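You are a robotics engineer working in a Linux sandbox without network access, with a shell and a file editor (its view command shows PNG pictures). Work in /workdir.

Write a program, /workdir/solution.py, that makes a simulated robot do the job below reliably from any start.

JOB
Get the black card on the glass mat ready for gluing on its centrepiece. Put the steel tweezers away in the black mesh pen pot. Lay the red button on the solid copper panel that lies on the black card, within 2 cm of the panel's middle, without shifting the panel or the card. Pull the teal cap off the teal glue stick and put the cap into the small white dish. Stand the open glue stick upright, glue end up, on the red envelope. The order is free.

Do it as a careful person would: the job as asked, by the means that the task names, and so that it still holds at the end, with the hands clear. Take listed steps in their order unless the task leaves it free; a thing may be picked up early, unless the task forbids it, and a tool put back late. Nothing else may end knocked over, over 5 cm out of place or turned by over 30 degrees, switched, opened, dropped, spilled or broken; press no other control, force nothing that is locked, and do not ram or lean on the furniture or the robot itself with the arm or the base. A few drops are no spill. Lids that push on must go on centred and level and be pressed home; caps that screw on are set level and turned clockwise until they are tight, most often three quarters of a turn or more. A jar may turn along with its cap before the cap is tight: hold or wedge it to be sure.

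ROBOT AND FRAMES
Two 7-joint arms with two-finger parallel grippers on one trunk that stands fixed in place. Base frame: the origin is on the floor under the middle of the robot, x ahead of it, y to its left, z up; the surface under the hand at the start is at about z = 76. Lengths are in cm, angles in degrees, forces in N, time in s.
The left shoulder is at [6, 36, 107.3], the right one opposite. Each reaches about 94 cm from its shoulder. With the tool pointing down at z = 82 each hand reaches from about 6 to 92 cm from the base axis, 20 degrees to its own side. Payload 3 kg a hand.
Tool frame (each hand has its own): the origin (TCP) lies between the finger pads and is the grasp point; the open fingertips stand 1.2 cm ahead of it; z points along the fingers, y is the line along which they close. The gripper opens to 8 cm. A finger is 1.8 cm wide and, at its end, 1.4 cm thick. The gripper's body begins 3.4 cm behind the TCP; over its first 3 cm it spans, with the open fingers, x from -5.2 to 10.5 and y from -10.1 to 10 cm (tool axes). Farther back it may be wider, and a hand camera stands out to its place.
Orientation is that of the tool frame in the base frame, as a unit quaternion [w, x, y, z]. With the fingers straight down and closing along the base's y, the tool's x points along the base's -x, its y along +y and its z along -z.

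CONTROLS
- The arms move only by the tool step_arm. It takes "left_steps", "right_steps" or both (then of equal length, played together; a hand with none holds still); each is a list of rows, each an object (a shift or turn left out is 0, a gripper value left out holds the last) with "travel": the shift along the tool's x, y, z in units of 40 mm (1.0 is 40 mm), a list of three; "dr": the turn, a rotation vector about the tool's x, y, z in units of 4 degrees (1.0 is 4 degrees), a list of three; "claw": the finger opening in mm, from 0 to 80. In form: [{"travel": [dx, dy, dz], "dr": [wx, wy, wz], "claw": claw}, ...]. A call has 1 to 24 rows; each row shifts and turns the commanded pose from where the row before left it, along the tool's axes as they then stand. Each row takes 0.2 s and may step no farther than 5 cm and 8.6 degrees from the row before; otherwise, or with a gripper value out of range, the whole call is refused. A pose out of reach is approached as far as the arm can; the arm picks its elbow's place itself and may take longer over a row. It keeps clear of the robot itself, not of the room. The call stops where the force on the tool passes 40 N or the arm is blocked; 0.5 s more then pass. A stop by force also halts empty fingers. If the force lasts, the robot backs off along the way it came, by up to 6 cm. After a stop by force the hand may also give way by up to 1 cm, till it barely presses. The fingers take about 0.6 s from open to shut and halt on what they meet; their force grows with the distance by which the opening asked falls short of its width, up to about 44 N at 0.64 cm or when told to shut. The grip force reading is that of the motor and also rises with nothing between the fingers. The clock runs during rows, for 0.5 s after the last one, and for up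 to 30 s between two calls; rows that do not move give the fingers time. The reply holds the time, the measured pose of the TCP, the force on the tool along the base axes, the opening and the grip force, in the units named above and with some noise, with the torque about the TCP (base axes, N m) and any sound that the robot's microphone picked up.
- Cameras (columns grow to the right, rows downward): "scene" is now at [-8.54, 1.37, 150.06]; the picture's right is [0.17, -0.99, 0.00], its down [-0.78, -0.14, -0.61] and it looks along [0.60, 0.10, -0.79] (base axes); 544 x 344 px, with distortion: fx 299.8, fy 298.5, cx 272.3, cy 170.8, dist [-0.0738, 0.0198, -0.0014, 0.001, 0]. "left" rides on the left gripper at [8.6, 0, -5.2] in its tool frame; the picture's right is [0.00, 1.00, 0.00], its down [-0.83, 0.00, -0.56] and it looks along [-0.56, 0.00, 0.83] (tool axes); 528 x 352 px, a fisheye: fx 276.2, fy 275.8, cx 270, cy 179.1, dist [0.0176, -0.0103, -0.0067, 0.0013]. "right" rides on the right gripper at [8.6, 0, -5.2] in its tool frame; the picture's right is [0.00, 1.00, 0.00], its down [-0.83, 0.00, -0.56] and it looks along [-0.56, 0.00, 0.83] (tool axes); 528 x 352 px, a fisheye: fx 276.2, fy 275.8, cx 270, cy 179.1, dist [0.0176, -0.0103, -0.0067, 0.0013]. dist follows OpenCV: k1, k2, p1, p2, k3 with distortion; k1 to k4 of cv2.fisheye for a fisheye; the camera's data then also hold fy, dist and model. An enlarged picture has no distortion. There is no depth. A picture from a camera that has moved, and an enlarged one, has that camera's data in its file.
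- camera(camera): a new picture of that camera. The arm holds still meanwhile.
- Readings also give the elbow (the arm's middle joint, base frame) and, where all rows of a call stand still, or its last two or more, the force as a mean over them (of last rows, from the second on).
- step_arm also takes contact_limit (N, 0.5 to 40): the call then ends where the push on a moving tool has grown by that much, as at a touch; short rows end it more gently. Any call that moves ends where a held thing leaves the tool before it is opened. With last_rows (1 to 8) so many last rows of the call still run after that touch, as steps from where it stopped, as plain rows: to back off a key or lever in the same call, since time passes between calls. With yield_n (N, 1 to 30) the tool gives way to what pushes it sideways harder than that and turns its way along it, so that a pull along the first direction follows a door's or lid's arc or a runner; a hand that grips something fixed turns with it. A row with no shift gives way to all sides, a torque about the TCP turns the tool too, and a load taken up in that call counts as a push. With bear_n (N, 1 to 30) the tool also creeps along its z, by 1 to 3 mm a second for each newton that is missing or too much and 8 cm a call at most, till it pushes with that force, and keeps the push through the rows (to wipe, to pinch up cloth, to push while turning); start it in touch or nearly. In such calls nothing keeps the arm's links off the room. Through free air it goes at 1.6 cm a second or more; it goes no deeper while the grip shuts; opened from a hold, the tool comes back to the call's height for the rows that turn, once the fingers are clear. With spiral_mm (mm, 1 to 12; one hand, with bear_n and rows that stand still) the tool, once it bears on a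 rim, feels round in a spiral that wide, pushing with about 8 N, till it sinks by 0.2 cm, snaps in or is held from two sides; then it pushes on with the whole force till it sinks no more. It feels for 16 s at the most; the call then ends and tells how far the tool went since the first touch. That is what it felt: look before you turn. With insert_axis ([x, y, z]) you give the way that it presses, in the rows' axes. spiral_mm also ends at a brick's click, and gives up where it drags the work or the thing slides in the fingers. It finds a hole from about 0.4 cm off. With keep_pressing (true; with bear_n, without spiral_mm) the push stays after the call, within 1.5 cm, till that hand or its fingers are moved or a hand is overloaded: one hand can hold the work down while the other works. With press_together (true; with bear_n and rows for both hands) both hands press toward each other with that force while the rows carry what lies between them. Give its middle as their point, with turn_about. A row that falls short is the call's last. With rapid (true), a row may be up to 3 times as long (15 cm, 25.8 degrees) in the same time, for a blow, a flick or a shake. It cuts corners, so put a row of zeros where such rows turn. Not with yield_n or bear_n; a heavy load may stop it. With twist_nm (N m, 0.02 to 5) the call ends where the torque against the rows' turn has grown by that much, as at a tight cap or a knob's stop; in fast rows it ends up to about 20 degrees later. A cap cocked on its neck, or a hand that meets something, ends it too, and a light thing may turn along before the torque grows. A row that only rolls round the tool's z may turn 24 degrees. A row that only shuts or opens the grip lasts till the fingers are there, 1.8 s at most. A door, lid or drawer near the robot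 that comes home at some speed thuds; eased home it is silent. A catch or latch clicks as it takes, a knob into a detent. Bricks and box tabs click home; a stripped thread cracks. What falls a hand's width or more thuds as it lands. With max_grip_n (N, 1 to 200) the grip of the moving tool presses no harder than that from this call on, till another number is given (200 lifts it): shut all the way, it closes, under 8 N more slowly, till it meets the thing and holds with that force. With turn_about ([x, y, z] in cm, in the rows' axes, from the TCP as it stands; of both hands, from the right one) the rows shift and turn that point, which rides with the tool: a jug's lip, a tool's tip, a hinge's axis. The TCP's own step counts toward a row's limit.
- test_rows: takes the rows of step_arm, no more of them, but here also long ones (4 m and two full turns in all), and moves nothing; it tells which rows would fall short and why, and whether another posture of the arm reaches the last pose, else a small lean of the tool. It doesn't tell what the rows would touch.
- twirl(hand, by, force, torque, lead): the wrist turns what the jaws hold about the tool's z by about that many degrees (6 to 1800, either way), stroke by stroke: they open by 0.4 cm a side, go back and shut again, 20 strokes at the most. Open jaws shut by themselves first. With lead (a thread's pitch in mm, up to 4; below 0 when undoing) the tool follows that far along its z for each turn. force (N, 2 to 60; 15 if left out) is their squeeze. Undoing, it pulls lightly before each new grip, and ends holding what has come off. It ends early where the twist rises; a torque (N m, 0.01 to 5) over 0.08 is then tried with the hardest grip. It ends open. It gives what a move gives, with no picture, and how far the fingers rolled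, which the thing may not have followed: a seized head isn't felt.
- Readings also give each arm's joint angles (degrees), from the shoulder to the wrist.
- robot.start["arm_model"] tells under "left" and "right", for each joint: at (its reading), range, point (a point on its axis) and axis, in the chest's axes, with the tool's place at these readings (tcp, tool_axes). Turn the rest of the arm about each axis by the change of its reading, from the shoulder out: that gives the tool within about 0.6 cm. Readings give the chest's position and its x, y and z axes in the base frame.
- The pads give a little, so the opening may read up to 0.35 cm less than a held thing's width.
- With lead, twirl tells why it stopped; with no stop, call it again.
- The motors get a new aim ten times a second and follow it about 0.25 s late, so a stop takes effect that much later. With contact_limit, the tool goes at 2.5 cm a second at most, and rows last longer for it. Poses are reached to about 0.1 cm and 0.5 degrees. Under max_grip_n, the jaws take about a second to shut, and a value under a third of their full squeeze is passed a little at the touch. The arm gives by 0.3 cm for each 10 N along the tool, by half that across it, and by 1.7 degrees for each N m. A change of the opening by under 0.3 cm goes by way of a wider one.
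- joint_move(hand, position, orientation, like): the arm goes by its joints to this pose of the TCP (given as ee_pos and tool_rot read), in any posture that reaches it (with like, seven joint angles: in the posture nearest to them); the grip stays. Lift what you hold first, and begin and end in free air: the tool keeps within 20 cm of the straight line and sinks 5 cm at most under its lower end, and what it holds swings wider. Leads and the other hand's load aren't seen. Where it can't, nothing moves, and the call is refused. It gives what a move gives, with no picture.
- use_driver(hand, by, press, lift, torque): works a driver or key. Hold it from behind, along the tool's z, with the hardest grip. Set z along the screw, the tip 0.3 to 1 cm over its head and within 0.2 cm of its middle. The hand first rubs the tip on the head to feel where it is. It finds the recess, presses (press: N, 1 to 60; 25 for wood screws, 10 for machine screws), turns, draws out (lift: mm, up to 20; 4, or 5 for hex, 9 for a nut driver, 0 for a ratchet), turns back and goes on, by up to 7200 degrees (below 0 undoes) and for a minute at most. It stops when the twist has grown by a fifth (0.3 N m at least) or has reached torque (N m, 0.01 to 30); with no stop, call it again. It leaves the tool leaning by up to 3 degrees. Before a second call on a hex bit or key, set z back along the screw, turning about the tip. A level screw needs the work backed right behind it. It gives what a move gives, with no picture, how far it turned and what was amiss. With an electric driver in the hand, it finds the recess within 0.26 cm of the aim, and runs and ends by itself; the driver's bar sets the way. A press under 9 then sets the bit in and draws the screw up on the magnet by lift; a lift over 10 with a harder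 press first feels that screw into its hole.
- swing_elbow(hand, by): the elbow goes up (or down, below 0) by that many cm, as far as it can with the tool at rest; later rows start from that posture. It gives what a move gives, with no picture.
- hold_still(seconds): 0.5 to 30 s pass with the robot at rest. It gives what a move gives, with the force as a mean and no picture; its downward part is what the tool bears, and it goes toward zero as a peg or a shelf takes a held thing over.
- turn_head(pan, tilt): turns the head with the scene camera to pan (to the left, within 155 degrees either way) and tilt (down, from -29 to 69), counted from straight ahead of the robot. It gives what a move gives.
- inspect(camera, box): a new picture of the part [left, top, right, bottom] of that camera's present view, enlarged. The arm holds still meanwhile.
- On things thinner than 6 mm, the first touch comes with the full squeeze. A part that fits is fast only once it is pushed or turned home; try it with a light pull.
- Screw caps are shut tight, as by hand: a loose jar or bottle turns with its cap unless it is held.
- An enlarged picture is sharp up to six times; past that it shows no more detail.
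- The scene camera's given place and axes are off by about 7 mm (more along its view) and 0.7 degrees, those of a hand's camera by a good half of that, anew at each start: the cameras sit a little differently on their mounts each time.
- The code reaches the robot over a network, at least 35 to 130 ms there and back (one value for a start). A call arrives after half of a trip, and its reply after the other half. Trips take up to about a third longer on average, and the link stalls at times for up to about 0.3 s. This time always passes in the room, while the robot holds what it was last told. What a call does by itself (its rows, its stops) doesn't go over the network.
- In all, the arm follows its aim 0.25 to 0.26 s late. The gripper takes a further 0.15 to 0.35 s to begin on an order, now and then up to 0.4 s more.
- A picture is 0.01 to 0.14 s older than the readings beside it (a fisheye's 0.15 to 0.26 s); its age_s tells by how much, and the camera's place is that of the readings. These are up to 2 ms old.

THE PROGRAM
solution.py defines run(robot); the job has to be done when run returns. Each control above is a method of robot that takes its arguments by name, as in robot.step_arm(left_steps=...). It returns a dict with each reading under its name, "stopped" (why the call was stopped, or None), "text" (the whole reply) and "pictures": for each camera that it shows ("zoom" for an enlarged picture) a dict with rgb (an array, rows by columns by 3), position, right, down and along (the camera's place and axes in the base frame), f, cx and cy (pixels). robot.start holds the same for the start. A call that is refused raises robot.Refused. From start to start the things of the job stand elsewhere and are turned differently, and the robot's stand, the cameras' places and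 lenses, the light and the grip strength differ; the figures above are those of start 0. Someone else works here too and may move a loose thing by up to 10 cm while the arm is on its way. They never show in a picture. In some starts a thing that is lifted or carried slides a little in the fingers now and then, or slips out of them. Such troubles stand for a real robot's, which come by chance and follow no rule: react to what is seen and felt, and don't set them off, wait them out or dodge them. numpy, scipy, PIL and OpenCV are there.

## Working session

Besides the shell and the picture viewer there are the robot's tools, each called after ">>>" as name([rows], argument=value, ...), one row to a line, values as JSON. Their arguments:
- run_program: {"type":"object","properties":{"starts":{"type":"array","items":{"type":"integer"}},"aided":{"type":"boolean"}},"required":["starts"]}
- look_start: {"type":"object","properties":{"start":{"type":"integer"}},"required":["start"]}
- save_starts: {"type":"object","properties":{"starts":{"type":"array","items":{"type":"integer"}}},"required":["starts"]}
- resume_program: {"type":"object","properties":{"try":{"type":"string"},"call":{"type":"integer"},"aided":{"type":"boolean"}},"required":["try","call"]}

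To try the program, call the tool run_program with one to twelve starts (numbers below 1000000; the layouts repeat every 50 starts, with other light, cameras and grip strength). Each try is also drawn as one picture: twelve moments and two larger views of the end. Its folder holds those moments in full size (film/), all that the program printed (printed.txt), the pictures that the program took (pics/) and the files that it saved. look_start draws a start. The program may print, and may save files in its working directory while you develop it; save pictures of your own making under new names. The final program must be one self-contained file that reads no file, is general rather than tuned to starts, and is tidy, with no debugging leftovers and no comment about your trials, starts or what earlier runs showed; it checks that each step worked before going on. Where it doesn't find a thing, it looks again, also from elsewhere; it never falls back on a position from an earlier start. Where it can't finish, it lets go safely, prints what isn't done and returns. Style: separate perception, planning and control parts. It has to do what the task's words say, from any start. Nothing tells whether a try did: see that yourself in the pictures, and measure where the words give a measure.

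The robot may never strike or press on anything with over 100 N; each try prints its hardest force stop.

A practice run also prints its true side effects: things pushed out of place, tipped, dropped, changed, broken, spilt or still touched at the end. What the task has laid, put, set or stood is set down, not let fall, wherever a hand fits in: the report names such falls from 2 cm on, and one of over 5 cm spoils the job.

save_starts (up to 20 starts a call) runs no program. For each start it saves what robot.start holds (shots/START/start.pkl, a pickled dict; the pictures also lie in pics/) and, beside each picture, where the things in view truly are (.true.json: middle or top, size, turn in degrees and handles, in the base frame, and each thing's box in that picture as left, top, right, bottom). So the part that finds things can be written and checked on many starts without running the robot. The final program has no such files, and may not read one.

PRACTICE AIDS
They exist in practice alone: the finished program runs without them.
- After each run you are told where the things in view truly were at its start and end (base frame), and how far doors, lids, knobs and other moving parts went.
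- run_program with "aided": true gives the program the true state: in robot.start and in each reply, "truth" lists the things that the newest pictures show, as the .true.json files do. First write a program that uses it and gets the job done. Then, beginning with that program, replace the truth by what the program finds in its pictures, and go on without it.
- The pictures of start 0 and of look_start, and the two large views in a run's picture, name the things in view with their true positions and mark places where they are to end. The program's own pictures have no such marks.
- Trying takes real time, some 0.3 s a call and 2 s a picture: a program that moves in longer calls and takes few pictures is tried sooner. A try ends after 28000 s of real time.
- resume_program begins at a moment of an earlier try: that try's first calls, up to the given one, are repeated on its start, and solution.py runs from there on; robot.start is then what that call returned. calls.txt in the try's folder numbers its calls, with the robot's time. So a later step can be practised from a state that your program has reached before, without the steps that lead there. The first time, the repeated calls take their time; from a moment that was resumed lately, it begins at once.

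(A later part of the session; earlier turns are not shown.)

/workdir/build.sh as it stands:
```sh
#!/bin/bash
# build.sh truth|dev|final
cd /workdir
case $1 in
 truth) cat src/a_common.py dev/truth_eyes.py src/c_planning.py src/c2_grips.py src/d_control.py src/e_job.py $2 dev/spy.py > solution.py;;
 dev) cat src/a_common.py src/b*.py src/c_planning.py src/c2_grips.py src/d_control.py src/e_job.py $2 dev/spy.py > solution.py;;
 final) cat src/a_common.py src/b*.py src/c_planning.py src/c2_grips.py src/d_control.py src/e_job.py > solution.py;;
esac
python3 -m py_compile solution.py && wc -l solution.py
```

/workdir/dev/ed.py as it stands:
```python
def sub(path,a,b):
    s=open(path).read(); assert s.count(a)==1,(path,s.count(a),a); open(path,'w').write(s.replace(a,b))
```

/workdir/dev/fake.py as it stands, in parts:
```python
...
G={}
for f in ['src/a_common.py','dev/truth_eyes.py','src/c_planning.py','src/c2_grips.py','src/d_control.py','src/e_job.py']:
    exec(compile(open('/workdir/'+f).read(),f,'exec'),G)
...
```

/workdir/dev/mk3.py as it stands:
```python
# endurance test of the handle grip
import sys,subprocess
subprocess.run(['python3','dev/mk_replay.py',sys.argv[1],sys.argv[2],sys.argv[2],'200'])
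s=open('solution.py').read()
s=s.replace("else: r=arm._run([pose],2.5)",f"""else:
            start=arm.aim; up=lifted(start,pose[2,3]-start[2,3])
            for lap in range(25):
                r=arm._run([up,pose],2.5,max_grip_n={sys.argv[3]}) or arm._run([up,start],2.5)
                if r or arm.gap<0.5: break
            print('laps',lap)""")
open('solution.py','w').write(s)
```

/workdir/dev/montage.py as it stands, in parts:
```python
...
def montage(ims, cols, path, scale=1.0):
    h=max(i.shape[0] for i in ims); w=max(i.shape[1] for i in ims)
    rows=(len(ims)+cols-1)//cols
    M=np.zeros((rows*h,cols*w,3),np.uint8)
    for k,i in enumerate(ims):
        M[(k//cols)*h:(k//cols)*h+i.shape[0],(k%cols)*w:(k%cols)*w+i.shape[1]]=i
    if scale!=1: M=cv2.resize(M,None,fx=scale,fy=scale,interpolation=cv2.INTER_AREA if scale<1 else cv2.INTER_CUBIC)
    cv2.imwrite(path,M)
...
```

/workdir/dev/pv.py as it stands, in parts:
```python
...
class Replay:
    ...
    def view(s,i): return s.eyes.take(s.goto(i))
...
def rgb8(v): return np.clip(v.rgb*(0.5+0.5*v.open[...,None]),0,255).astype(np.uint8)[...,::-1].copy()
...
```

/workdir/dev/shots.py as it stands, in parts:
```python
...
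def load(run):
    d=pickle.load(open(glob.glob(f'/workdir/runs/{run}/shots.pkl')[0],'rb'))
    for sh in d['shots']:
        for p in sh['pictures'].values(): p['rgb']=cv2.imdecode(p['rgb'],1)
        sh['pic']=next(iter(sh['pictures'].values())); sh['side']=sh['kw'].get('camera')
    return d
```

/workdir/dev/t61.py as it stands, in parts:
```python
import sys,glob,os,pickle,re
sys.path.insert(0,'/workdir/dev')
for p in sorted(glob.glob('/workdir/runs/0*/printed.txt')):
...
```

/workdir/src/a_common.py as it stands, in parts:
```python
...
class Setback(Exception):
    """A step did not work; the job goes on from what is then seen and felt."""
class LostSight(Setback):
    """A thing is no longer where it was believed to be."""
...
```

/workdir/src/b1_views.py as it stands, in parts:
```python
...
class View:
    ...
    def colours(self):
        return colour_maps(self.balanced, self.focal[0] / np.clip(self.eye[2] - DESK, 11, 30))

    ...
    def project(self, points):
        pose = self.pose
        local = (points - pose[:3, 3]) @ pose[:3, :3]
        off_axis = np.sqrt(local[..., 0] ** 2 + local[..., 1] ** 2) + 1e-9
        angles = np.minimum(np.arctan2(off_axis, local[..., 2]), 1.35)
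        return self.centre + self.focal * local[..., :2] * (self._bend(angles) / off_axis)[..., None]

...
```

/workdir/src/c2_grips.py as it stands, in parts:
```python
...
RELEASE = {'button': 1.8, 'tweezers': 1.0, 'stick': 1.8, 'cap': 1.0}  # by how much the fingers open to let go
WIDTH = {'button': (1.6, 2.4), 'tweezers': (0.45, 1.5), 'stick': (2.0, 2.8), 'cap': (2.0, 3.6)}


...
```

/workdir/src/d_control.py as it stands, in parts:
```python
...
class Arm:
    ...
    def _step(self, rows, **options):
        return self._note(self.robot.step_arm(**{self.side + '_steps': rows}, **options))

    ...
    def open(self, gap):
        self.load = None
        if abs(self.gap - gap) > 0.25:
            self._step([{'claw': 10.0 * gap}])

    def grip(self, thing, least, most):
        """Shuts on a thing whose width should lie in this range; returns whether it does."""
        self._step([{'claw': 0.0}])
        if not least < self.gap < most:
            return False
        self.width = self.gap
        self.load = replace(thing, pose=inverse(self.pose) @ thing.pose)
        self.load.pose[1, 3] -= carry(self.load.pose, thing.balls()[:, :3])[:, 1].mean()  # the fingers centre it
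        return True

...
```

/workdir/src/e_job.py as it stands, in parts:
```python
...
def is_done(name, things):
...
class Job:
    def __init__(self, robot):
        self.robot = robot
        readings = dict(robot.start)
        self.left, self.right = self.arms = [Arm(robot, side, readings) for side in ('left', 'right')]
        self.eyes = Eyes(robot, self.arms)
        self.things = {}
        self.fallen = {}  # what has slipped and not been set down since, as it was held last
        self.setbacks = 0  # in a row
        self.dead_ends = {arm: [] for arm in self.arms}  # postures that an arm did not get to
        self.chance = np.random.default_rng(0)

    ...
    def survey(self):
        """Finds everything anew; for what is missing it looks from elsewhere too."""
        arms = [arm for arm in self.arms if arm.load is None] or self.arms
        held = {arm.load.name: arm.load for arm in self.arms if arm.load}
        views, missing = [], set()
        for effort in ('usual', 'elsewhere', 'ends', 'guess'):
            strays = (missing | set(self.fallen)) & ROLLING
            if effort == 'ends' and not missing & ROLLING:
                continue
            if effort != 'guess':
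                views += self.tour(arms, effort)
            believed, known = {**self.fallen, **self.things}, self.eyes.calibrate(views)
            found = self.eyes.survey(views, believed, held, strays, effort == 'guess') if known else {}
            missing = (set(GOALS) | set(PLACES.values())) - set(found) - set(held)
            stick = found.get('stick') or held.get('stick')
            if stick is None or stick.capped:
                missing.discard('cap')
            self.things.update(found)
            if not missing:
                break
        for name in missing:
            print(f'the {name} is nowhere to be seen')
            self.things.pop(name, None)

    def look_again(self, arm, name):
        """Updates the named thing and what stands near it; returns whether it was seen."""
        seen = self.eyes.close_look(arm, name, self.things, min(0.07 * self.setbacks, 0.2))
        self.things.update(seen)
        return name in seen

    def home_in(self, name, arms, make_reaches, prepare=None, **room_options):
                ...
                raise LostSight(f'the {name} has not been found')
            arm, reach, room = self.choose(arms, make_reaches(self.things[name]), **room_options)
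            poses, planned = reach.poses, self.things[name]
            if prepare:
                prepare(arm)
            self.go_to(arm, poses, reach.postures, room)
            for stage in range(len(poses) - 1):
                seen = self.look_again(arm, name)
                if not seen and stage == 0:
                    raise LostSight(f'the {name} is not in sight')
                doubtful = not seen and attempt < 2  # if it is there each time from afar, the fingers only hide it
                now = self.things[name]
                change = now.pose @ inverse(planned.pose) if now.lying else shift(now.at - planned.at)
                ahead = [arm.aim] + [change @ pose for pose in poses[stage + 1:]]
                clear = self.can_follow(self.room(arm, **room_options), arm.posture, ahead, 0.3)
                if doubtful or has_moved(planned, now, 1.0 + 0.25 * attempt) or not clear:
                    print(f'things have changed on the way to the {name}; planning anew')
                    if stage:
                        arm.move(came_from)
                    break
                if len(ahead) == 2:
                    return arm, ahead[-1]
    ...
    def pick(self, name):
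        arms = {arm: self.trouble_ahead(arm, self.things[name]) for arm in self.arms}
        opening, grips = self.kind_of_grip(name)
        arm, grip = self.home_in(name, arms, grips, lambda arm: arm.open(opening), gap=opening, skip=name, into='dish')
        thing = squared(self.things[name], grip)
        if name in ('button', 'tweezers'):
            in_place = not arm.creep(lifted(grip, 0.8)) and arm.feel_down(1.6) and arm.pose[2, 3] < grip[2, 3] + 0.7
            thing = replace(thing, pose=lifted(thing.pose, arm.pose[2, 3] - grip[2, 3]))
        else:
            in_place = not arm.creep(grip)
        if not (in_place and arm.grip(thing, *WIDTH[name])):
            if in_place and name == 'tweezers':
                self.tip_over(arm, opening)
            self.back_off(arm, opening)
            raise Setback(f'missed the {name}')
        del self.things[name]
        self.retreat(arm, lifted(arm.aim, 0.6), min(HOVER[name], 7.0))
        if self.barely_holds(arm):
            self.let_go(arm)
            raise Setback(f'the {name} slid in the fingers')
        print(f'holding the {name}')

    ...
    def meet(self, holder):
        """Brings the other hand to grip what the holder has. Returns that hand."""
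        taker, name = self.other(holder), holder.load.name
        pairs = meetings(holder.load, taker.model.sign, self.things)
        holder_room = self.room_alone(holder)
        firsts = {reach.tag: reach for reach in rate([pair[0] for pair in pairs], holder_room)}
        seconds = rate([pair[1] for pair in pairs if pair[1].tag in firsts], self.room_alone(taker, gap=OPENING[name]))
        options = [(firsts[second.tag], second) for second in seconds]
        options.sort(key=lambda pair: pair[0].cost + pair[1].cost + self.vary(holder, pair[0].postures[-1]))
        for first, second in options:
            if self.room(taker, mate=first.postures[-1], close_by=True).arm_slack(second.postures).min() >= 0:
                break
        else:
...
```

>>> resume_program(try="038_start562", call=73)

```text
start 562: the program ran to its end; ended at 282 s after 25 calls; force stops 0; side effects: none; picture: runs/044_start562/film.png
truly, at the start (base frame, cm): steel craft tweezers middle [71.6, -12.2, 76.8], turned -122.0 degrees; pen pot middle [22.0, 1.0, 80.9], turned 75.0 degrees; button middle [22.5, 8.7, 76.2], turned 98.0 degrees; copper spacer panel middle [53.7, 9.5, 76.6], turned -93.0 degrees; glue stick middle [40.0, -18.0, 80.3], turned -90.0 degrees; small dish middle [55.2, -12.8, 77.7], turned -55.0 degrees; red envelope middle [36.9, 18.7, 76.0], turned -96.0 degrees; glue stick cap middle [40.0, -18.0, 84.1], turned -90.0 degrees; black card panel middle [53.7, 9.7, 76.5], turned -94.0 degrees; clear glue cap middle [67.7, 21.1, 78.1], turned -90.0 degrees; glass craft mat middle [64.1, 9.7, 76.2], turned -90.0 degrees; yellow gel pen cap middle [23.4, 4.3, 86.8], turned 75.0 degrees; copper art deco frame middle [54.6, -0.4, 76.5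], turned -95.0 degrees; red gel pen cap middle [22.4, 4.6, 86.7], turned 75.0 degrees; copper tree base middle [73.0, 16.0, 76.6], turned -63.0 degrees; white background panel middle [56.5, -30.0, 76.0], turned -92.0 degrees
truly, at the end (base frame, cm): steel craft tweezers middle [25.2, 4.6, 76.6], turned -43.0 degrees; pen pot middle [22.0, 1.0, 80.9], turned 75.0 degrees; button middle [53.8, 9.5, 76.8], turned 10.0 degrees; copper spacer panel middle [53.7, 9.5, 76.6], turned -93.0 degrees; glue stick middle [40.0, -18.0, 80.3], turned -90.0 degrees; small dish middle [55.2, -12.8, 77.7], turned -55.0 degrees; red envelope middle [36.9, 18.7, 76.0], turned -96.0 degrees; yellow gel pen cap middle [23.4, 4.3, 86.7], turned 75.0 degrees; red gel pen cap middle [22.4, 4.6, 86.7], turned 75.0 degrees; yellow gel pen middle [22.7, 1.5, 82.3], turned 75.0 degrees; red gel pen middle [21.7, 1.8, 82.3], turned 75.0 degrees; craft glue bottle middle [37.7, -62.0, 77.5], turned -90.0 degrees; tweezer leg middle [25.2, 5.2, 76.6], turned to -0.0 degrees (shut 0.0, open 4.0); glue stick cap middle [40.0, -18.0, 84.1], turned -90.0 degrees; cream card base middle [52.5, -45.5, 76.0], turned -88.0 degrees; white insert paper middle [54.0, -65.5, 76.0]
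truly, parts that move: tweezer leg turns from 0 (shut) to 4 (open) degrees: -0 at the start, -0 to -0 on the way, -0 at the end
laps 10
178.9 276.9 move left [33.14, 2.81, 101.56] 0.01 19.4 stopped in row 3 (left hand): the held thing left the tool; the commanded pose is now the measured one thud, thud
0.01 2.94 None
0.01 2.94 None
0.01 2.94 None
```

```bash
cd /workdir && for s in 600 602 605 608 609; do grep -E "put_in_place>home_in>go_to>move left" runs/039_start$s/calls.log | head -2 | cut -c1-110; done; python3 dev/mk3.py 039_start600 $(grep -E "put_in_place>home_in>go_to>move left" runs/039_start600/calls.log | awk '$1>55{print $1; exit}') 200; grep STEPS= solution.py
```

```text
105 t=231.8 step_arm put_in_place>home_in>go_to>move left [42.59, 39.07, 88.37] gap 2.36 F [0.6, -1.3, -0.1] J
76 t=179.1 step_arm put_in_place>home_in>go_to>move left [33.57, 8.64, 100.49] gap 0.89 F [0.6, -1.4, -0.2] J 
77 t=180.0 step_arm put_in_place>home_in>go_to>move left [32.04, 8.96, 101.6] gap 0.89 F [0.0, 0.4, 0.0] J [26
32 t=92.0 step_arm put_in_place>home_in>go_to>move left [53.54, 19.46, 80.7] gap 2.03 F [-0.1, 0.0, 0.2] J [22
71 t=182.8 step_arm put_in_place>home_in>go_to>move left [42.57, 9.46, 101.66] gap 0.87 F [0.0, 0.2, 1.4] J [1
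106 t=237.8 step_arm put_in_place>home_in>go_to>move left [40.35, 13.14, 88.53] gap 2.39 F [0.5, 0.4, 0.2] J [
37 t=104.3 step_arm put_in_place>home_in>go_to>move left [53.58, 14.5, 80.74] gap 2.04 F [-0.3, 0.1, 0.1] J [1
109 t=246.4 step_arm put_in_place>home_in>go_to>move left [33.19, 30.79, 88.59] gap 2.38 F [-0.6, -0.8, -0.5] 
STEPS=[(231.8, 'step_arm', 'move', 'left', [42.59, 39.07, 88.37], 2.36, [-19, 20, -9, 134, 46, 90, 17])]
```

```bash
cd /workdir && python3 dev/mk3.py 039_start605 71 200; grep STEPS= solution.py
```

```text
STEPS=[(182.8, 'step_arm', 'move', 'left', [42.57, 9.46, 101.66], 0.87, [14, -3, 14, 130, 23, 72, -24])]
```

>>> resume_program(try="039_start605", call=70)

```text
start 605: the program ran to its end; ended at 450 s after 53 calls; force stops 0; side effects: bead dish was pushed out of place; tweezers is still touched; tweezers leg is still touched; picture: runs/045_start605/film.png
truly, at the start (base frame, cm): steel craft tweezers middle [71.6, -2.1, 76.8], turned -122.0 degrees; pen pot middle [36.1, 12.2, 80.9], turned -95.0 degrees; button middle [40.7, 38.5, 76.2], turned 26.0 degrees; copper spacer panel middle [53.7, 19.5, 76.6], turned -93.0 degrees; glue stick middle [40.0, -8.0, 80.3], turned -90.0 degrees; small dish middle [52.1, -4.6, 77.7], turned -14.0 degrees; red envelope middle [30.5, 28.6, 76.0], turned 106.0 degrees; glue stick cap middle [40.0, -8.0, 84.1], turned -90.0 degrees; red gel pen cap middle [36.3, 8.6, 86.7], turned -95.0 degrees; yellow gel pen cap middle [35.2, 8.7, 86.8], turned -95.0 degrees; red gel pen middle [36.6, 11.4, 82.3], turned -95.0 degrees; yellow gel pen middle [35.5, 11.5, 82.3], turned -95.0 degrees; black card panel middle [53.7, 19.7, 76.5], turned -94.0 degrees; white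 background panel middle [56.5, -20.0, 76.0], turned -92.0 degrees; clear glue cap middle [67.7, 31.1, 78.1], turned -90.0 degrees; glass craft mat middle [64.1, 19.7, 76.2], turned -90.0 degrees
truly, at the end (base frame, cm): steel craft tweezers middle [51.8, 3.4, 82.8], turned -85.0 degrees; pen pot middle [36.1, 12.2, 80.9], turned -95.0 degrees; button middle [53.6, 19.4, 76.8], turned -2.0 degrees; copper spacer panel middle [53.7, 19.5, 76.6], turned -93.0 degrees; glue stick middle [40.0, -8.0, 80.3], turned -90.0 degrees; small dish middle [52.4, -0.2, 78.8], turned -7.0 degrees; red envelope middle [30.5, 28.6, 76.0], turned 106.0 degrees; tweezer leg middle [51.8, 3.1, 83.3], turned to -0.0 degrees (shut 0.0, open 4.0); copper art deco frame middle [54.6, 9.6, 76.5], turned -95.0 degrees; red gel pen cap middle [36.3, 8.6, 86.7], turned -95.0 degrees; yellow gel pen cap middle [35.2, 8.7, 86.8], turned -95.0 degrees; glue stick cap middle [40.0, -8.0, 84.1], turned -90.0 degrees; red gel pen middle [36.6, 11.4, 82.3], turned -95.0 degrees; yellow gel pen middle [35.5, 11.5, 82.3], turned -95.0 degrees; black card panel middle [53.8, 19.7, 76.5], turned -94.0 degrees; craft glue bottle middle [37.7, -52.0, 77.5], turned -90.0 degrees
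truly, parts that move: sliding press bed slides from 0 (shut) to 170 (open) mm: 0 at the start, 0 to 0 on the way, 0 at the end; press crank turns from 0 (shut) to 360 (open) degrees: 0 at the start, 0 to 0 on the way, 0 at the end; tweezer leg turns from 0 (shut) to 4 (open) degrees: -0 at the start, -0 to 0.2 on the way, -0 at the end
laps 24
182.8 444.6 move left [51.8, 4.56, 88.05] 0.85 43.7 None 
0.85 3.03 None
0.85 3.03 None
0.85 3.03 None
```

```bash
cd /workdir && cat > dev/t60.py <<'E'
from pv import *
R=Replay(sys.argv[1])
ims=[]
for i,sh in enumerate(R.shots):
    if sh['n'] in map(int,sys.argv[2:]):
        v=R.view(i); t=sh['truth'].get('steel craft tweezers'); print(sh['n'],t,sh['truth'].get('clear glue cap',{}).get('centre'))
        if not t: continue
        p=v.project(np.array(t['centre'])[None])[0].astype(int)
        x0,y0=min(max(0,p[0]-90),528-180),min(max(0,p[1]-100),352-200)
        a=rgb8(v)[y0:y0+200,x0:x0+180]; b=(np.dstack([v.colours['steel']]*3)*255).astype(np.uint8)[y0:y0+200,x0:x0+180]
        ims+= [cv2.resize(a,None,fx=2,fy=2,interpolation=cv2.INTER_CUBIC),cv2.resize(b,None,fx=2,fy=2)]
montage(ims,4,'view/a.png',1.0)
E
grep camera runs/040_start562/calls.log | head -12 | cut -c1-60 | tr '\n' ';'; dev/py dev/t60.py 040_start562 29 26 98 100
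```

```text
4 t=184.7 camera work>survey>tour>take;6 t=186.7 camera work>survey>tour>take;9 t=193.0 camera work>survey>tour>take;14 t=202.8 camera work>survey>tour>take;16 t=205.2 camera work>survey>tour>take;18 t=207.1 camera work>survey>tour>take;21 t=213.4 camera work>survey>tour>take;26 t=253.3 camera home_in>look_again>close_look>take;29 t=260.9 camera work>survey>tour>take;31 t=263.0 camera work>survey>tour>take;34 t=269.3 camera work>survey>tour>take;38 t=278.2 camera work>survey>tour>take;26 {'name': 'steel craft tweezers', 'centre': [66.5, 18.7, 77.2], 'size': [12.0, 1.3, 0.5], 'yaw': 19.0, 'tilt': 172, 'foot_top_z': [76.2, 78.3]} [70.0, 23.4, 78.1]
29 {'name': 'steel craft tweezers', 'centre': [66.5, 18.7, 77.2], 'size': [12.0, 1.3, 0.5], 'yaw': 19.0, 'tilt': 172, 'foot_top_z': [76.2, 78.3]} [70.0, 23.4, 78.1]
98 {'name': 'steel craft tweezers', 'centre': [66.5, 18.7, 77.2], 'size': [12.0, 1.3, 0.5], 'yaw': 19.0, 'tilt': 172, 'foot_top_z': [76.2, 78.3]} [70.0, 23.4, 78.1]
100 {'name': 'steel craft tweezers', 'centre': [66.5, 18.7, 77.2], 'size': [12.0, 1.3, 0.5], 'yaw': 19.0, 'tilt': 172, 'foot_top_z': [76.2, 78.3]} [70.0, 23.4, 78.1]
```

View /workdir/view/a.png

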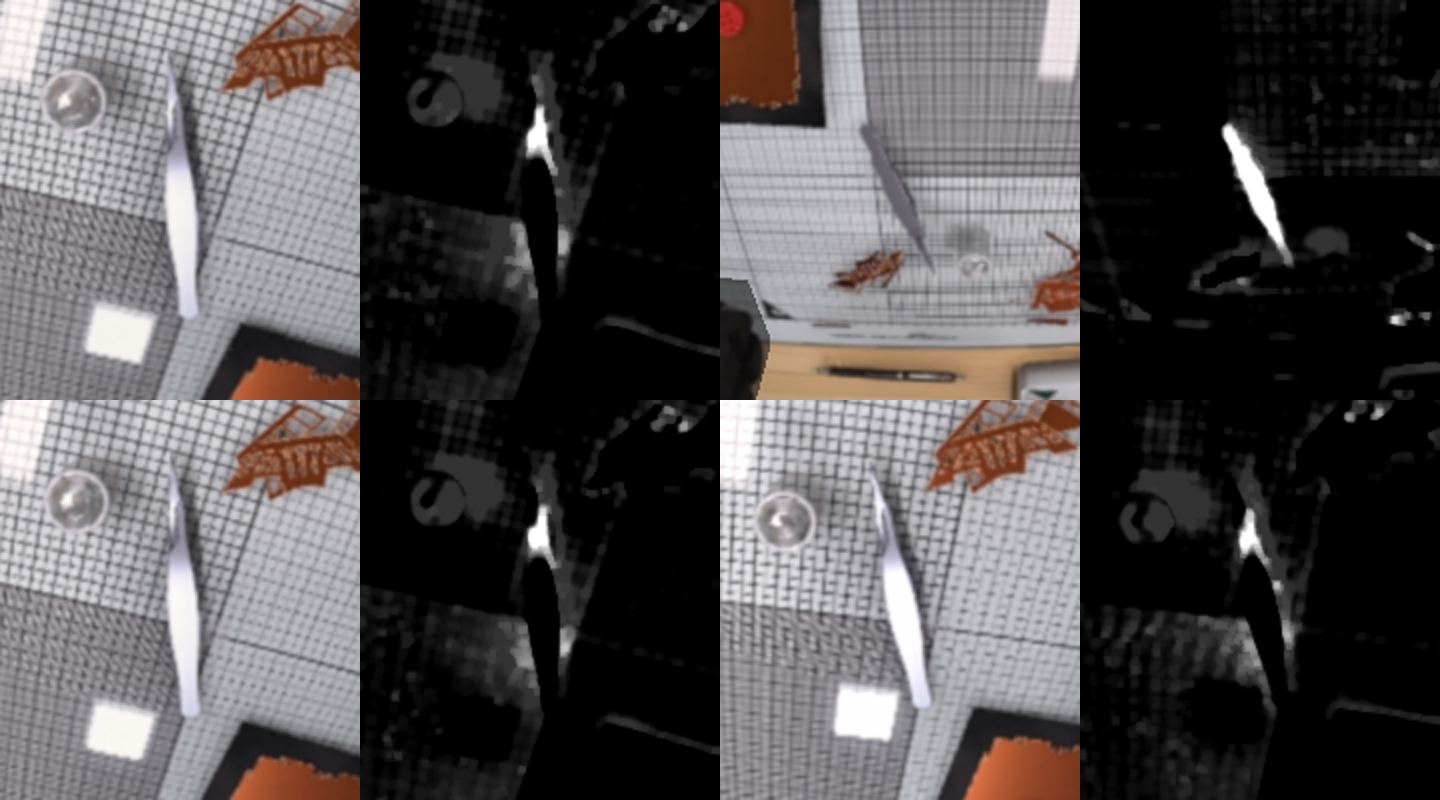

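```bash
cd /workdir && python3 - <<'E'
import glob,re,os
vals=[];first=[]
for p in sorted(glob.glob('/workdir/runs/03[1-9]*/calls.log')):
    pr=open(p.replace('calls.log','printed.txt')).read()
    L=open(p).read().splitlines()
    st=[l for l in L if 'locate steel' in l]
    if st: first.append(float(re.search(r'([\d.]+) / ',st[0]).group(1)))
    if 'set the tweezers down' in pr and 'NOT done: the tw' not in pr:
        l=st[-1]; vals.append((float(re.search(r'([\d.]+) / ',l).group(1)),l.split('60 ')[1][:20],os.path.basename(os.path.dirname(p))))
vals.sort(reverse=True); print(len(vals)); print(vals[:12]); print([v[0] for v in vals[12:]]); print(sorted(first))
E
```

```text
56
[(0.52, '[65.34 31.62 76.78] ', '039_start610'), (0.51, '[73.73 29.5  76.78] ', '032_start401'), (0.51, '[65.1  46.91 76.78] ', '039_start600'), (0.48, '[68.79 32.48 76.78] ', '039_start603'), (0.44, '[54.61  0.39 76.78] ', '039_start611'), (0.44, '[54.44 -9.24 76.78] ', '039_start607'), (0.43, '[78.09 38.15 76.78] ', '031_start209'), (0.43, '[68.71 31.55 76.78] ', '039_start604'), (0.43, '[63.99 32.53 76.78] ', '038_start566'), (0.43, '[63.73 36.93 76.78] ', '033_start402'), (0.42, '[76.55 39.07 76.78] ', '038_start578'), (0.42, '[68.52 27.85 76.78] ', '036_start453')]
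[0.42, 0.41, 0.41, 0.41, 0.41, 0.41, 0.41, 0.41, 0.41, 0.4, 0.4, 0.4, 0.39, 0.39, 0.39, 0.39, 0.38, 0.38, 0.38, 0.38, 0.38, 0.38, 0.38, 0.37, 0.37, 0.36, 0.36, 0.35, 0.35, 0.35, 0.35, 0.34, 0.34, 0.34, 0.34, 0.34, 0.33, 0.33, 0.33, 0.32, 0.32, 0.31, 0.31, 0.29]
[0.37, 0.54, 0.62, 0.63, 0.63, 0.63, 0.64, 0.64, 0.64, 0.65, 0.65, 0.65, 0.65, 0.66, 0.66, 0.67, 0.67, 0.67, 0.67, 0.67, 0.67, 0.67, 0.67, 0.67, 0.68, 0.68, 0.68, 0.68, 0.68, 0.68, 0.68, 0.68, 0.68, 0.68, 0.68, 0.68, 0.69, 0.69, 0.69, 0.69, 0.7, 0.7, 0.7, 0.7, 0.7, 0.7, 0.7, 0.7, 0.71, 0.71, 0.71, 0.71, 0.71, 0.71, 0.72, 0.72, 0.72, 0.72, 0.73, 0.73]
```

```bash
cd /workdir && cp src_bak_0700/b5_eyes.py src/b5_eyes.py && cat > /tmp/e1.py <<'E'
import sys; sys.path.insert(0,'/workdir/dev')
from ed import sub
sub('src/e_job.py','''self.things, min(0.07 * self.setbacks, 0.2))
''','''self.things)
''')
sub('src/e_job.py','''        self.setbacks = 0  # in a row
''','''        self.unsure = set()  # what the last survey did not show clearly
        self.setbacks = 0  # in a row
''')
sub('src/e_job.py','''# postures that an arm did not get to''','''# postures that an arm did not get to, or saw nothing from''')
sub('src/e_job.py','''            self.things.update(found)
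            if not missing:
''','''            self.things.update(found)
            if effort != 'guess':
                self.unsure = missing
            if not missing:
''')
sub('src/e_job.py','''                if not seen and stage == 0:
                    raise LostSight(f'the {name} is not in sight')
                doubtful = not seen and attempt < 2  # if it is there each time from afar, the fingers only hide it
''','''                if not seen and stage == 0:
                    self.dead_ends[arm].append(arm.posture)
                    if self.setbacks < 3 or name in self.unsure:
                        raise LostSight(f'the {name} is not in sight')
                doubtful = not seen and attempt < 2  # if it is there each time from afar, glare or fingers hide it
''')
sub('src/e_job.py','''            raise Setback(f'missed the {name}')''','''            raise LostSight(f'missed the {name}')''')
E
python3 /tmp/e1.py; cat > dev/only_tw.py <<'E'

# ---- dev: only the tweezers
class _End(Exception): pass
_ww,_sd,_w=Job.wants_work,Job.set_down,Job.work
Job.wants_work=lambda s,name: name=='tweezers' and _ww(s,name)
def _set(s,arm,pose):
    n=arm.load.name; _sd(s,arm,pose)
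    if is_done('tweezers',s.things): raise _End
def _work(s):
    try: _w(s)
    except _End: pass
Job.set_down,Job.work,Job.finish=_set,_work,lambda s:None
E
./build.sh dev dev/only_tw.py; tail -3 runs/044_start562/calls.txt
```

```text
2203 solution.py
96 278.5 s hold_still
97 280.1 s hold_still
98 281.6 s hold_still
```

>>> resume_program(try="038_start562", call=75, aided=true)

```text
start 562: the program ran to its end; ended at 458 s after 116 calls; force stops 0; side effects: glue bottle/cap was pushed out of place; picture: runs/046_start562/film.png
truly, at the start (base frame, cm): steel craft tweezers middle [71.6, -12.2, 76.8], turned -122.0 degrees; pen pot middle [22.0, 1.0, 80.9], turned 75.0 degrees; button middle [22.5, 8.7, 76.2], turned 98.0 degrees; copper spacer panel middle [53.7, 9.5, 76.6], turned -93.0 degrees; glue stick middle [40.0, -18.0, 80.3], turned -90.0 degrees; small dish middle [55.2, -12.8, 77.7], turned -55.0 degrees; red envelope middle [36.9, 18.7, 76.0], turned -96.0 degrees; glue stick cap middle [40.0, -18.0, 84.1], turned -90.0 degrees; black card panel middle [53.7, 9.7, 76.5], turned -94.0 degrees; clear glue cap middle [67.7, 21.1, 78.1], turned -90.0 degrees; glass craft mat middle [64.1, 9.7, 76.2], turned -90.0 degrees; yellow gel pen cap middle [23.4, 4.3, 86.8], turned 75.0 degrees; copper art deco frame middle [54.6, -0.4, 76.5], turned -95.0 degrees; red gel pen cap middle [22.4, 4.6, 86.7], turned 75.0 degrees; copper tree base middle [73.0, 16.0, 76.6], turned -63.0 degrees; white background panel middle [56.5, -30.0, 76.0], turned -92.0 degrees
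truly, at the end (base frame, cm): steel craft tweezers middle [24.2, 2.0, 82.0], turned -87.0 degrees; pen pot middle [22.0, 1.0, 80.9], turned 75.0 degrees; button middle [53.8, 9.5, 76.8], turned 10.0 degrees; copper spacer panel middle [53.7, 9.5, 76.6], turned -93.0 degrees; glue stick middle [40.0, -18.0, 80.3], turned -90.0 degrees; small dish middle [55.2, -12.8, 77.7], turned -55.0 degrees; red envelope middle [36.9, 18.7, 76.0], turned -96.0 degrees; yellow gel pen cap middle [23.3, 4.4, 86.7], turned 75.0 degrees; red gel pen cap middle [22.3, 4.6, 86.7], turned 72.0 degrees; tweezer leg middle [24.2, 2.4, 82.2], turned to -0.0 degrees (shut 0.0, open 4.0); yellow gel pen middle [22.6, 1.6, 82.2], turned 75.0 degrees; red gel pen middle [21.6, 1.8, 82.2], turned 72.0 degrees; glue stick cap middle [40.0, -18.0, 84.1], turned -90.0 degrees; sliding press bed middle [64.4, 60.0, 81.3], slid to 0.0 (shut 0.0, open 17.0); copper art deco frame middle [54.6, -0.4, 76.5], turned -95.0 degrees; ruler middle [46.5, 82.0, 76.1], turned -89.0 degrees
truly, parts that move: tweezer leg turns from 0 (shut) to 4 (open) degrees: -0 at the start, -0 to -0 on the way, -0 at the end; sliding press bed slides from 0 (shut) to 170 (open) mm: 0 at the start, 0 to 0 on the way, 0 at the end; press crank turns from 0 (shut) to 360 (open) degrees: 0 at the start, 0 to 0 on the way, 0 at the end
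[26] setback: the tweezers is not in sight
[49] setback: the tweezers is not in sight
[78] ~~ look: tweezers seen [67.57 19.12 76.78] true [66.5, 18.7, 77.2]
[78] things have changed on the way to the tweezers; planning anew
[80] ~~ look: tweezers seen [68.08 19.25 76.78] true [66.5, 18.7, 77.2]
[86] holding the tweezers
[92] ~~ tweezers in left off [ 0.11 -0.   -0.41] tilt 157
[93] ~~ tweezers in left off [ 0.11 -0.   -0.41] tilt 157
[102] ~~ tweezers in right off [ 0.42 -0.01 -0.29] tilt 97
[105] ~~ tweezers in right off [ 0.45 -0.05 -0.31] tilt 97
[105] things have changed on the way to the pot; planning anew
[108] ~~ tweezers in right off [ 0.47 -0.03 -0.27] tilt 97
[111] ~~ tweezers in right off [ 0.47  0.01 -0.31] tilt 97
[116] set the tweezers down
[116] cpu 77.5
```

```bash
cd /workdir && cat > /tmp/q.py <<'E'
import pickle,sys
for r in sys.argv[1:]:
    D=pickle.load(open(f'/workdir/runs/{r}/shots.pkl','rb')); last=None
    for sh in D['shots']:
        t=sh['truth'].get('clear glue cap')
        if t and (t['centre'],t['yaw'])!=last: print(r,sh['n'],t); last=(t['centre'],t['yaw'])
E
dev/py /tmp/q.py 046_start562 040_start562 038_start562; grep -v locate runs/046_start562/calls.log | sed -n '76,88p' | cut -c1-200
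```

```text
046_start562 4 {'name': 'clear glue cap', 'centre': [70.0, 23.4, 78.1], 'size': [2.4, 2.3, 3.3], 'yaw': 4.0, 'tilt': 0, 'foot_top_z': [76.5, 79.8]}
040_start562 4 {'name': 'clear glue cap', 'centre': [70.0, 23.4, 78.1], 'size': [2.4, 2.3, 3.3], 'yaw': 4.0, 'tilt': 0, 'foot_top_z': [76.5, 79.8]}
040_start562 154 {'name': 'clear glue cap', 'centre': [70.1, 23.4, 78.1], 'size': [2.4, 2.3, 3.3], 'yaw': 4.0, 'tilt': 0, 'foot_top_z': [76.5, 79.8]}
038_start562 5 {'name': 'clear glue cap', 'centre': [67.7, 21.1, 78.1], 'size': [2.4, 2.3, 3.3], 'yaw': -90.0, 'tilt': 0, 'foot_top_z': [76.5, 79.8]}
76 t=375.8 joint_move swing>travel><genexpr>>swing left [53.37, 43.57, 98.0] gap 3.45 F [-0.1, 0.2, 0.4] J [-7, -7, 1, 144, -22, 38, -70]  
77 t=377.6 joint_move swing>travel><genexpr>>swing left [62.15, 17.36, 91.13] gap 3.45 F [-0.2, 0.3, 0.3] J [5, 16, 13, 128, -38, 24, -114]  
78 t=377.6 camera home_in>look_again>close_look>take
79 t=383.2 step_arm pick>home_in>go_to>move left [63.19, 17.66, 91.02] gap 3.45 F [0.0, -0.1, 0.8] J [5, 18, 13, 126, -38, 25, -111]  
80 t=383.2 camera home_in>look_again>close_look>take
81 t=389.4 step_arm work>pick>home_in>creep left [67.12, 18.84, 81.21] gap 3.45 F [-1.1, -0.2, 0.5] J [8, 34, 6, 116, -48, 18, -105]  
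82 t=389.4 camera home_in>look_again>close_look>take
83 t=392.4 step_arm _work>work>pick>creep left [66.65, 18.72, 78.71] gap 3.45 F [-0.3, 0.3, 0.1] J [10, 37, 4, 115, -50, 17, -101]  
84 t=394.9 step_arm work>pick>feel_down>creep left [66.69, 18.78, 77.98] gap 3.45 F [0.0, -0.5, 0.1] J [11, 38, 3, 114, -50, 16, -100] stopped in row 9 (left hand): the force on the tool changed by as
85 t=396.1 step_arm _work>work>pick>grip left [66.7, 18.78, 77.98] gap 1.17 F [0.0, 0.5, 0.9] J [11, 38, 3, 114, -50, 16, -100]  
86 t=397.9 step_arm work>pick>retreat>move left [66.69, 18.72, 85.57] gap 1.17 F [0.2, 0.1, -0.1] J [6, 28, 10, 118, -43, 23, -108]  
87 t=404.1 step_arm hand_over_tweezers>meet>go_to>move left [43.9, 1.09, 86.44] gap 1.17 F [0.0, 0.7, -0.4] J [14, 15, 27, 139, 3, 22, -53]  
88 t=405.3 step_arm carry_on>hand_over_tweezers>meet>open right [36.02, -53.96, 99.97] gap 3.37 F [0.1, -0.1, -0.4] J [-24, -30, -7, 160, -4, 50, -28]  
```

```bash
cd /workdir && grep -hE "pick>(_grip>)?grip" runs/0*/calls.log | sed -E 's/.*gap ([0-9.-]+).*/\1/' | awk '$1<1.6{printf "%.1f\n",$1}' | sort -n | uniq -c | tr '\n' ';'; cat > /tmp/e1.py <<'E'
import sys; sys.path.insert(0,'/workdir/dev')
from ed import sub
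sub('src/d_control.py','''        self._step([{'claw': 0.0}])
''','''        self._step([{'claw': 0.0}], max_grip_n=SQUEEZE[thing.name])
''')
sub('src/c2_grips.py','''WIDTH = {'button': (1.6, 2.4), 'tweezers': (0.45, 1.5), 'stick': (2.0, 2.8), 'cap': (2.0, 3.6)}
''','''WIDTH = {'button': (1.6, 2.4), 'tweezers': (0.6, 1.5), 'stick': (2.0, 2.8), 'cap': (2.0, 3.6)}
SQUEEZE = {'button': 200, 'tweezers': 10, 'stick': 200, 'cap': 200}  # a hard one would shoot slipping tweezers off
''')
E
python3 /tmp/e1.py; python3 dev/mk3.py 038_start562 74 10
```

```text
      2 0.0;      1 0.7;      1 1.0;     45 1.1;     94 1.2;
```

>>> resume_program(try="038_start562", call=73)

```text
start 562: the program ran to its end; ended at 206 s after 9 calls; force stops 0; side effects: none; picture: runs/047_start562/film.png
truly, at the start (base frame, cm): steel craft tweezers middle [71.6, -12.2, 76.8], turned -122.0 degrees; pen pot middle [22.0, 1.0, 80.9], turned 75.0 degrees; button middle [22.5, 8.7, 76.2], turned 98.0 degrees; copper spacer panel middle [53.7, 9.5, 76.6], turned -93.0 degrees; glue stick middle [40.0, -18.0, 80.3], turned -90.0 degrees; small dish middle [55.2, -12.8, 77.7], turned -55.0 degrees; red envelope middle [36.9, 18.7, 76.0], turned -96.0 degrees; glue stick cap middle [40.0, -18.0, 84.1], turned -90.0 degrees; black card panel middle [53.7, 9.7, 76.5], turned -94.0 degrees; clear glue cap middle [67.7, 21.1, 78.1], turned -90.0 degrees; glass craft mat middle [64.1, 9.7, 76.2], turned -90.0 degrees; yellow gel pen cap middle [23.4, 4.3, 86.8], turned 75.0 degrees; copper art deco frame middle [54.6, -0.4, 76.5], turned -95.0 degrees; red gel pen cap middle [22.4, 4.6, 86.7], turned 75.0 degrees; copper tree base middle [73.0, 16.0, 76.6], turned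 -63.0 degrees; white background panel middle [56.5, -30.0, 76.0], turned -92.0 degrees
truly, at the end (base frame, cm): steel craft tweezers middle [66.7, 9.6, 76.8], turned -11.0 degrees; pen pot middle [22.0, 1.0, 80.9], turned 75.0 degrees; button middle [52.0, 20.5, 76.7], turned 92.0 degrees; copper spacer panel middle [55.2, 10.3, 76.6], turned -90.0 degrees; glue stick middle [40.0, -18.0, 80.3], turned -90.0 degrees; small dish middle [55.2, -12.8, 77.7], turned -55.0 degrees; red envelope middle [36.9, 18.7, 76.0], turned -96.0 degrees; yellow gel pen cap middle [23.4, 4.3, 86.8], turned 75.0 degrees; red gel pen cap middle [22.4, 4.6, 86.7], turned 75.0 degrees; craft glue bottle middle [37.7, -62.0, 77.5], turned -90.0 degrees; yellow gel pen middle [22.7, 1.6, 82.3], turned 75.0 degrees; red gel pen middle [21.7, 1.8, 82.3], turned 75.0 degrees; glue stick cap middle [40.0, -18.0, 84.1], turned -90.0 degrees; copper art deco frame middle [54.6, -0.4, 76.5], turned -95.0 degrees; black card panel middle [54.6, 10.6, 76.5], turned -94.0 degrees; cream card base middle [52.5, -45.5, 76.0], turned -88.0 degrees
truly, parts that move: tweezer leg turns from 0 (shut) to 4 (open) degrees: -0 at the start, -0 to -0 on the way, -0 at the end
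laps 2
178.9 201.0 move left [39.03, 3.72, 101.56] 0.0 19.3 stopped in row 10 (left hand): the held thing left the tool; the commanded pose is now the measured one thud
0.0 2.94 None
0.0 2.94 None
0.0 2.94 None
```

```bash
cd /workdir && cat build.sh && wc -l src/*.py && diff -r src_bak_0700 src
```

```text
#!/bin/bash
# build.sh truth|dev|final
cd /workdir
case $1 in
 truth) cat src/a_common.py dev/truth_eyes.py src/c_planning.py src/c2_grips.py src/d_control.py src/e_job.py $2 dev/spy.py > solution.py;;
 dev) cat src/a_common.py src/b*.py src/c_planning.py src/c2_grips.py src/d_control.py src/e_job.py $2 dev/spy.py > solution.py;;
 final) cat src/a_common.py src/b*.py src/c_planning.py src/c2_grips.py src/d_control.py src/e_job.py > solution.py;;
esac
python3 -m py_compile solution.py && wc -l solution.py
   205 src/a_common.py
   152 src/b1_views.py
   143 src/b2_search.py
   113 src/b3_shapes.py
    82 src/b4_calibration.py
   237 src/b5_eyes.py
   297 src/c2_grips.py
   318 src/c_planning.py
   124 src/d_control.py
   452 src/e_job.py
  2123 total
diff -r src_bak_0700/c2_grips.py src/c2_grips.py
12c12,13
< WIDTH = {'button': (1.6, 2.4), 'tweezers': (0.45, 1.5), 'stick': (2.0, 2.8), 'cap': (2.0, 3.6)}
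---
> WIDTH = {'button': (1.6, 2.4), 'tweezers': (0.6, 1.5), 'stick': (2.0, 2.8), 'cap': (2.0, 3.6)}
> SQUEEZE = {'button': 200, 'tweezers': 10, 'stick': 200, 'cap': 200}  # a hard one would shoot slipping tweezers off
diff -r src_bak_0700/d_control.py src/d_control.py
112c112
<         self._step([{'claw': 0.0}])
---
>         self._step([{'claw': 0.0}], max_grip_n=SQUEEZE[thing.name])
diff -r src_bak_0700/e_job.py src/e_job.py
39a40
>         self.unsure = set()  # what the last survey did not show clearly
41c42
<         self.dead_ends = {arm: [] for arm in self.arms}  # postures that an arm did not get to
---
>         self.dead_ends = {arm: [] for arm in self.arms}  # postures that an arm did not get to, or saw nothing from
164a166,167
>             if effort != 'guess':
>                 self.unsure = missing
194,195c197,200
<                     raise LostSight(f'the {name} is not in sight')
<                 doubtful = not seen and attempt < 2  # if it is there each time from afar, the fingers only hide it
---
>                     self.dead_ends[arm].append(arm.posture)
>                     if self.setbacks < 3 or name in self.unsure:
>                         raise LostSight(f'the {name} is not in sight')
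>                 doubtful = not seen and attempt < 2  # if it is there each time from afar, glare or fingers hide it
238a244,252
>     @staticmethod
>     def tip_over(arm, opening):
>         """Tweezers that feel too thin stand on edge; a finger's push at their top lays them flat."""
>         arm.open(opening)
>         start = lifted(arm.aim, 0.8)
>         arm.move(start)
>         arm.creep(start @ shift((opening / 2 + 1.0) * Y))
>         arm.move(start)
> 
249a264,265
>             if in_place and name == 'tweezers':
>                 self.tip_over(arm, opening)
251c267
<             raise Setback(f'missed the {name}')
---
>             raise LostSight(f'missed the {name}')
```

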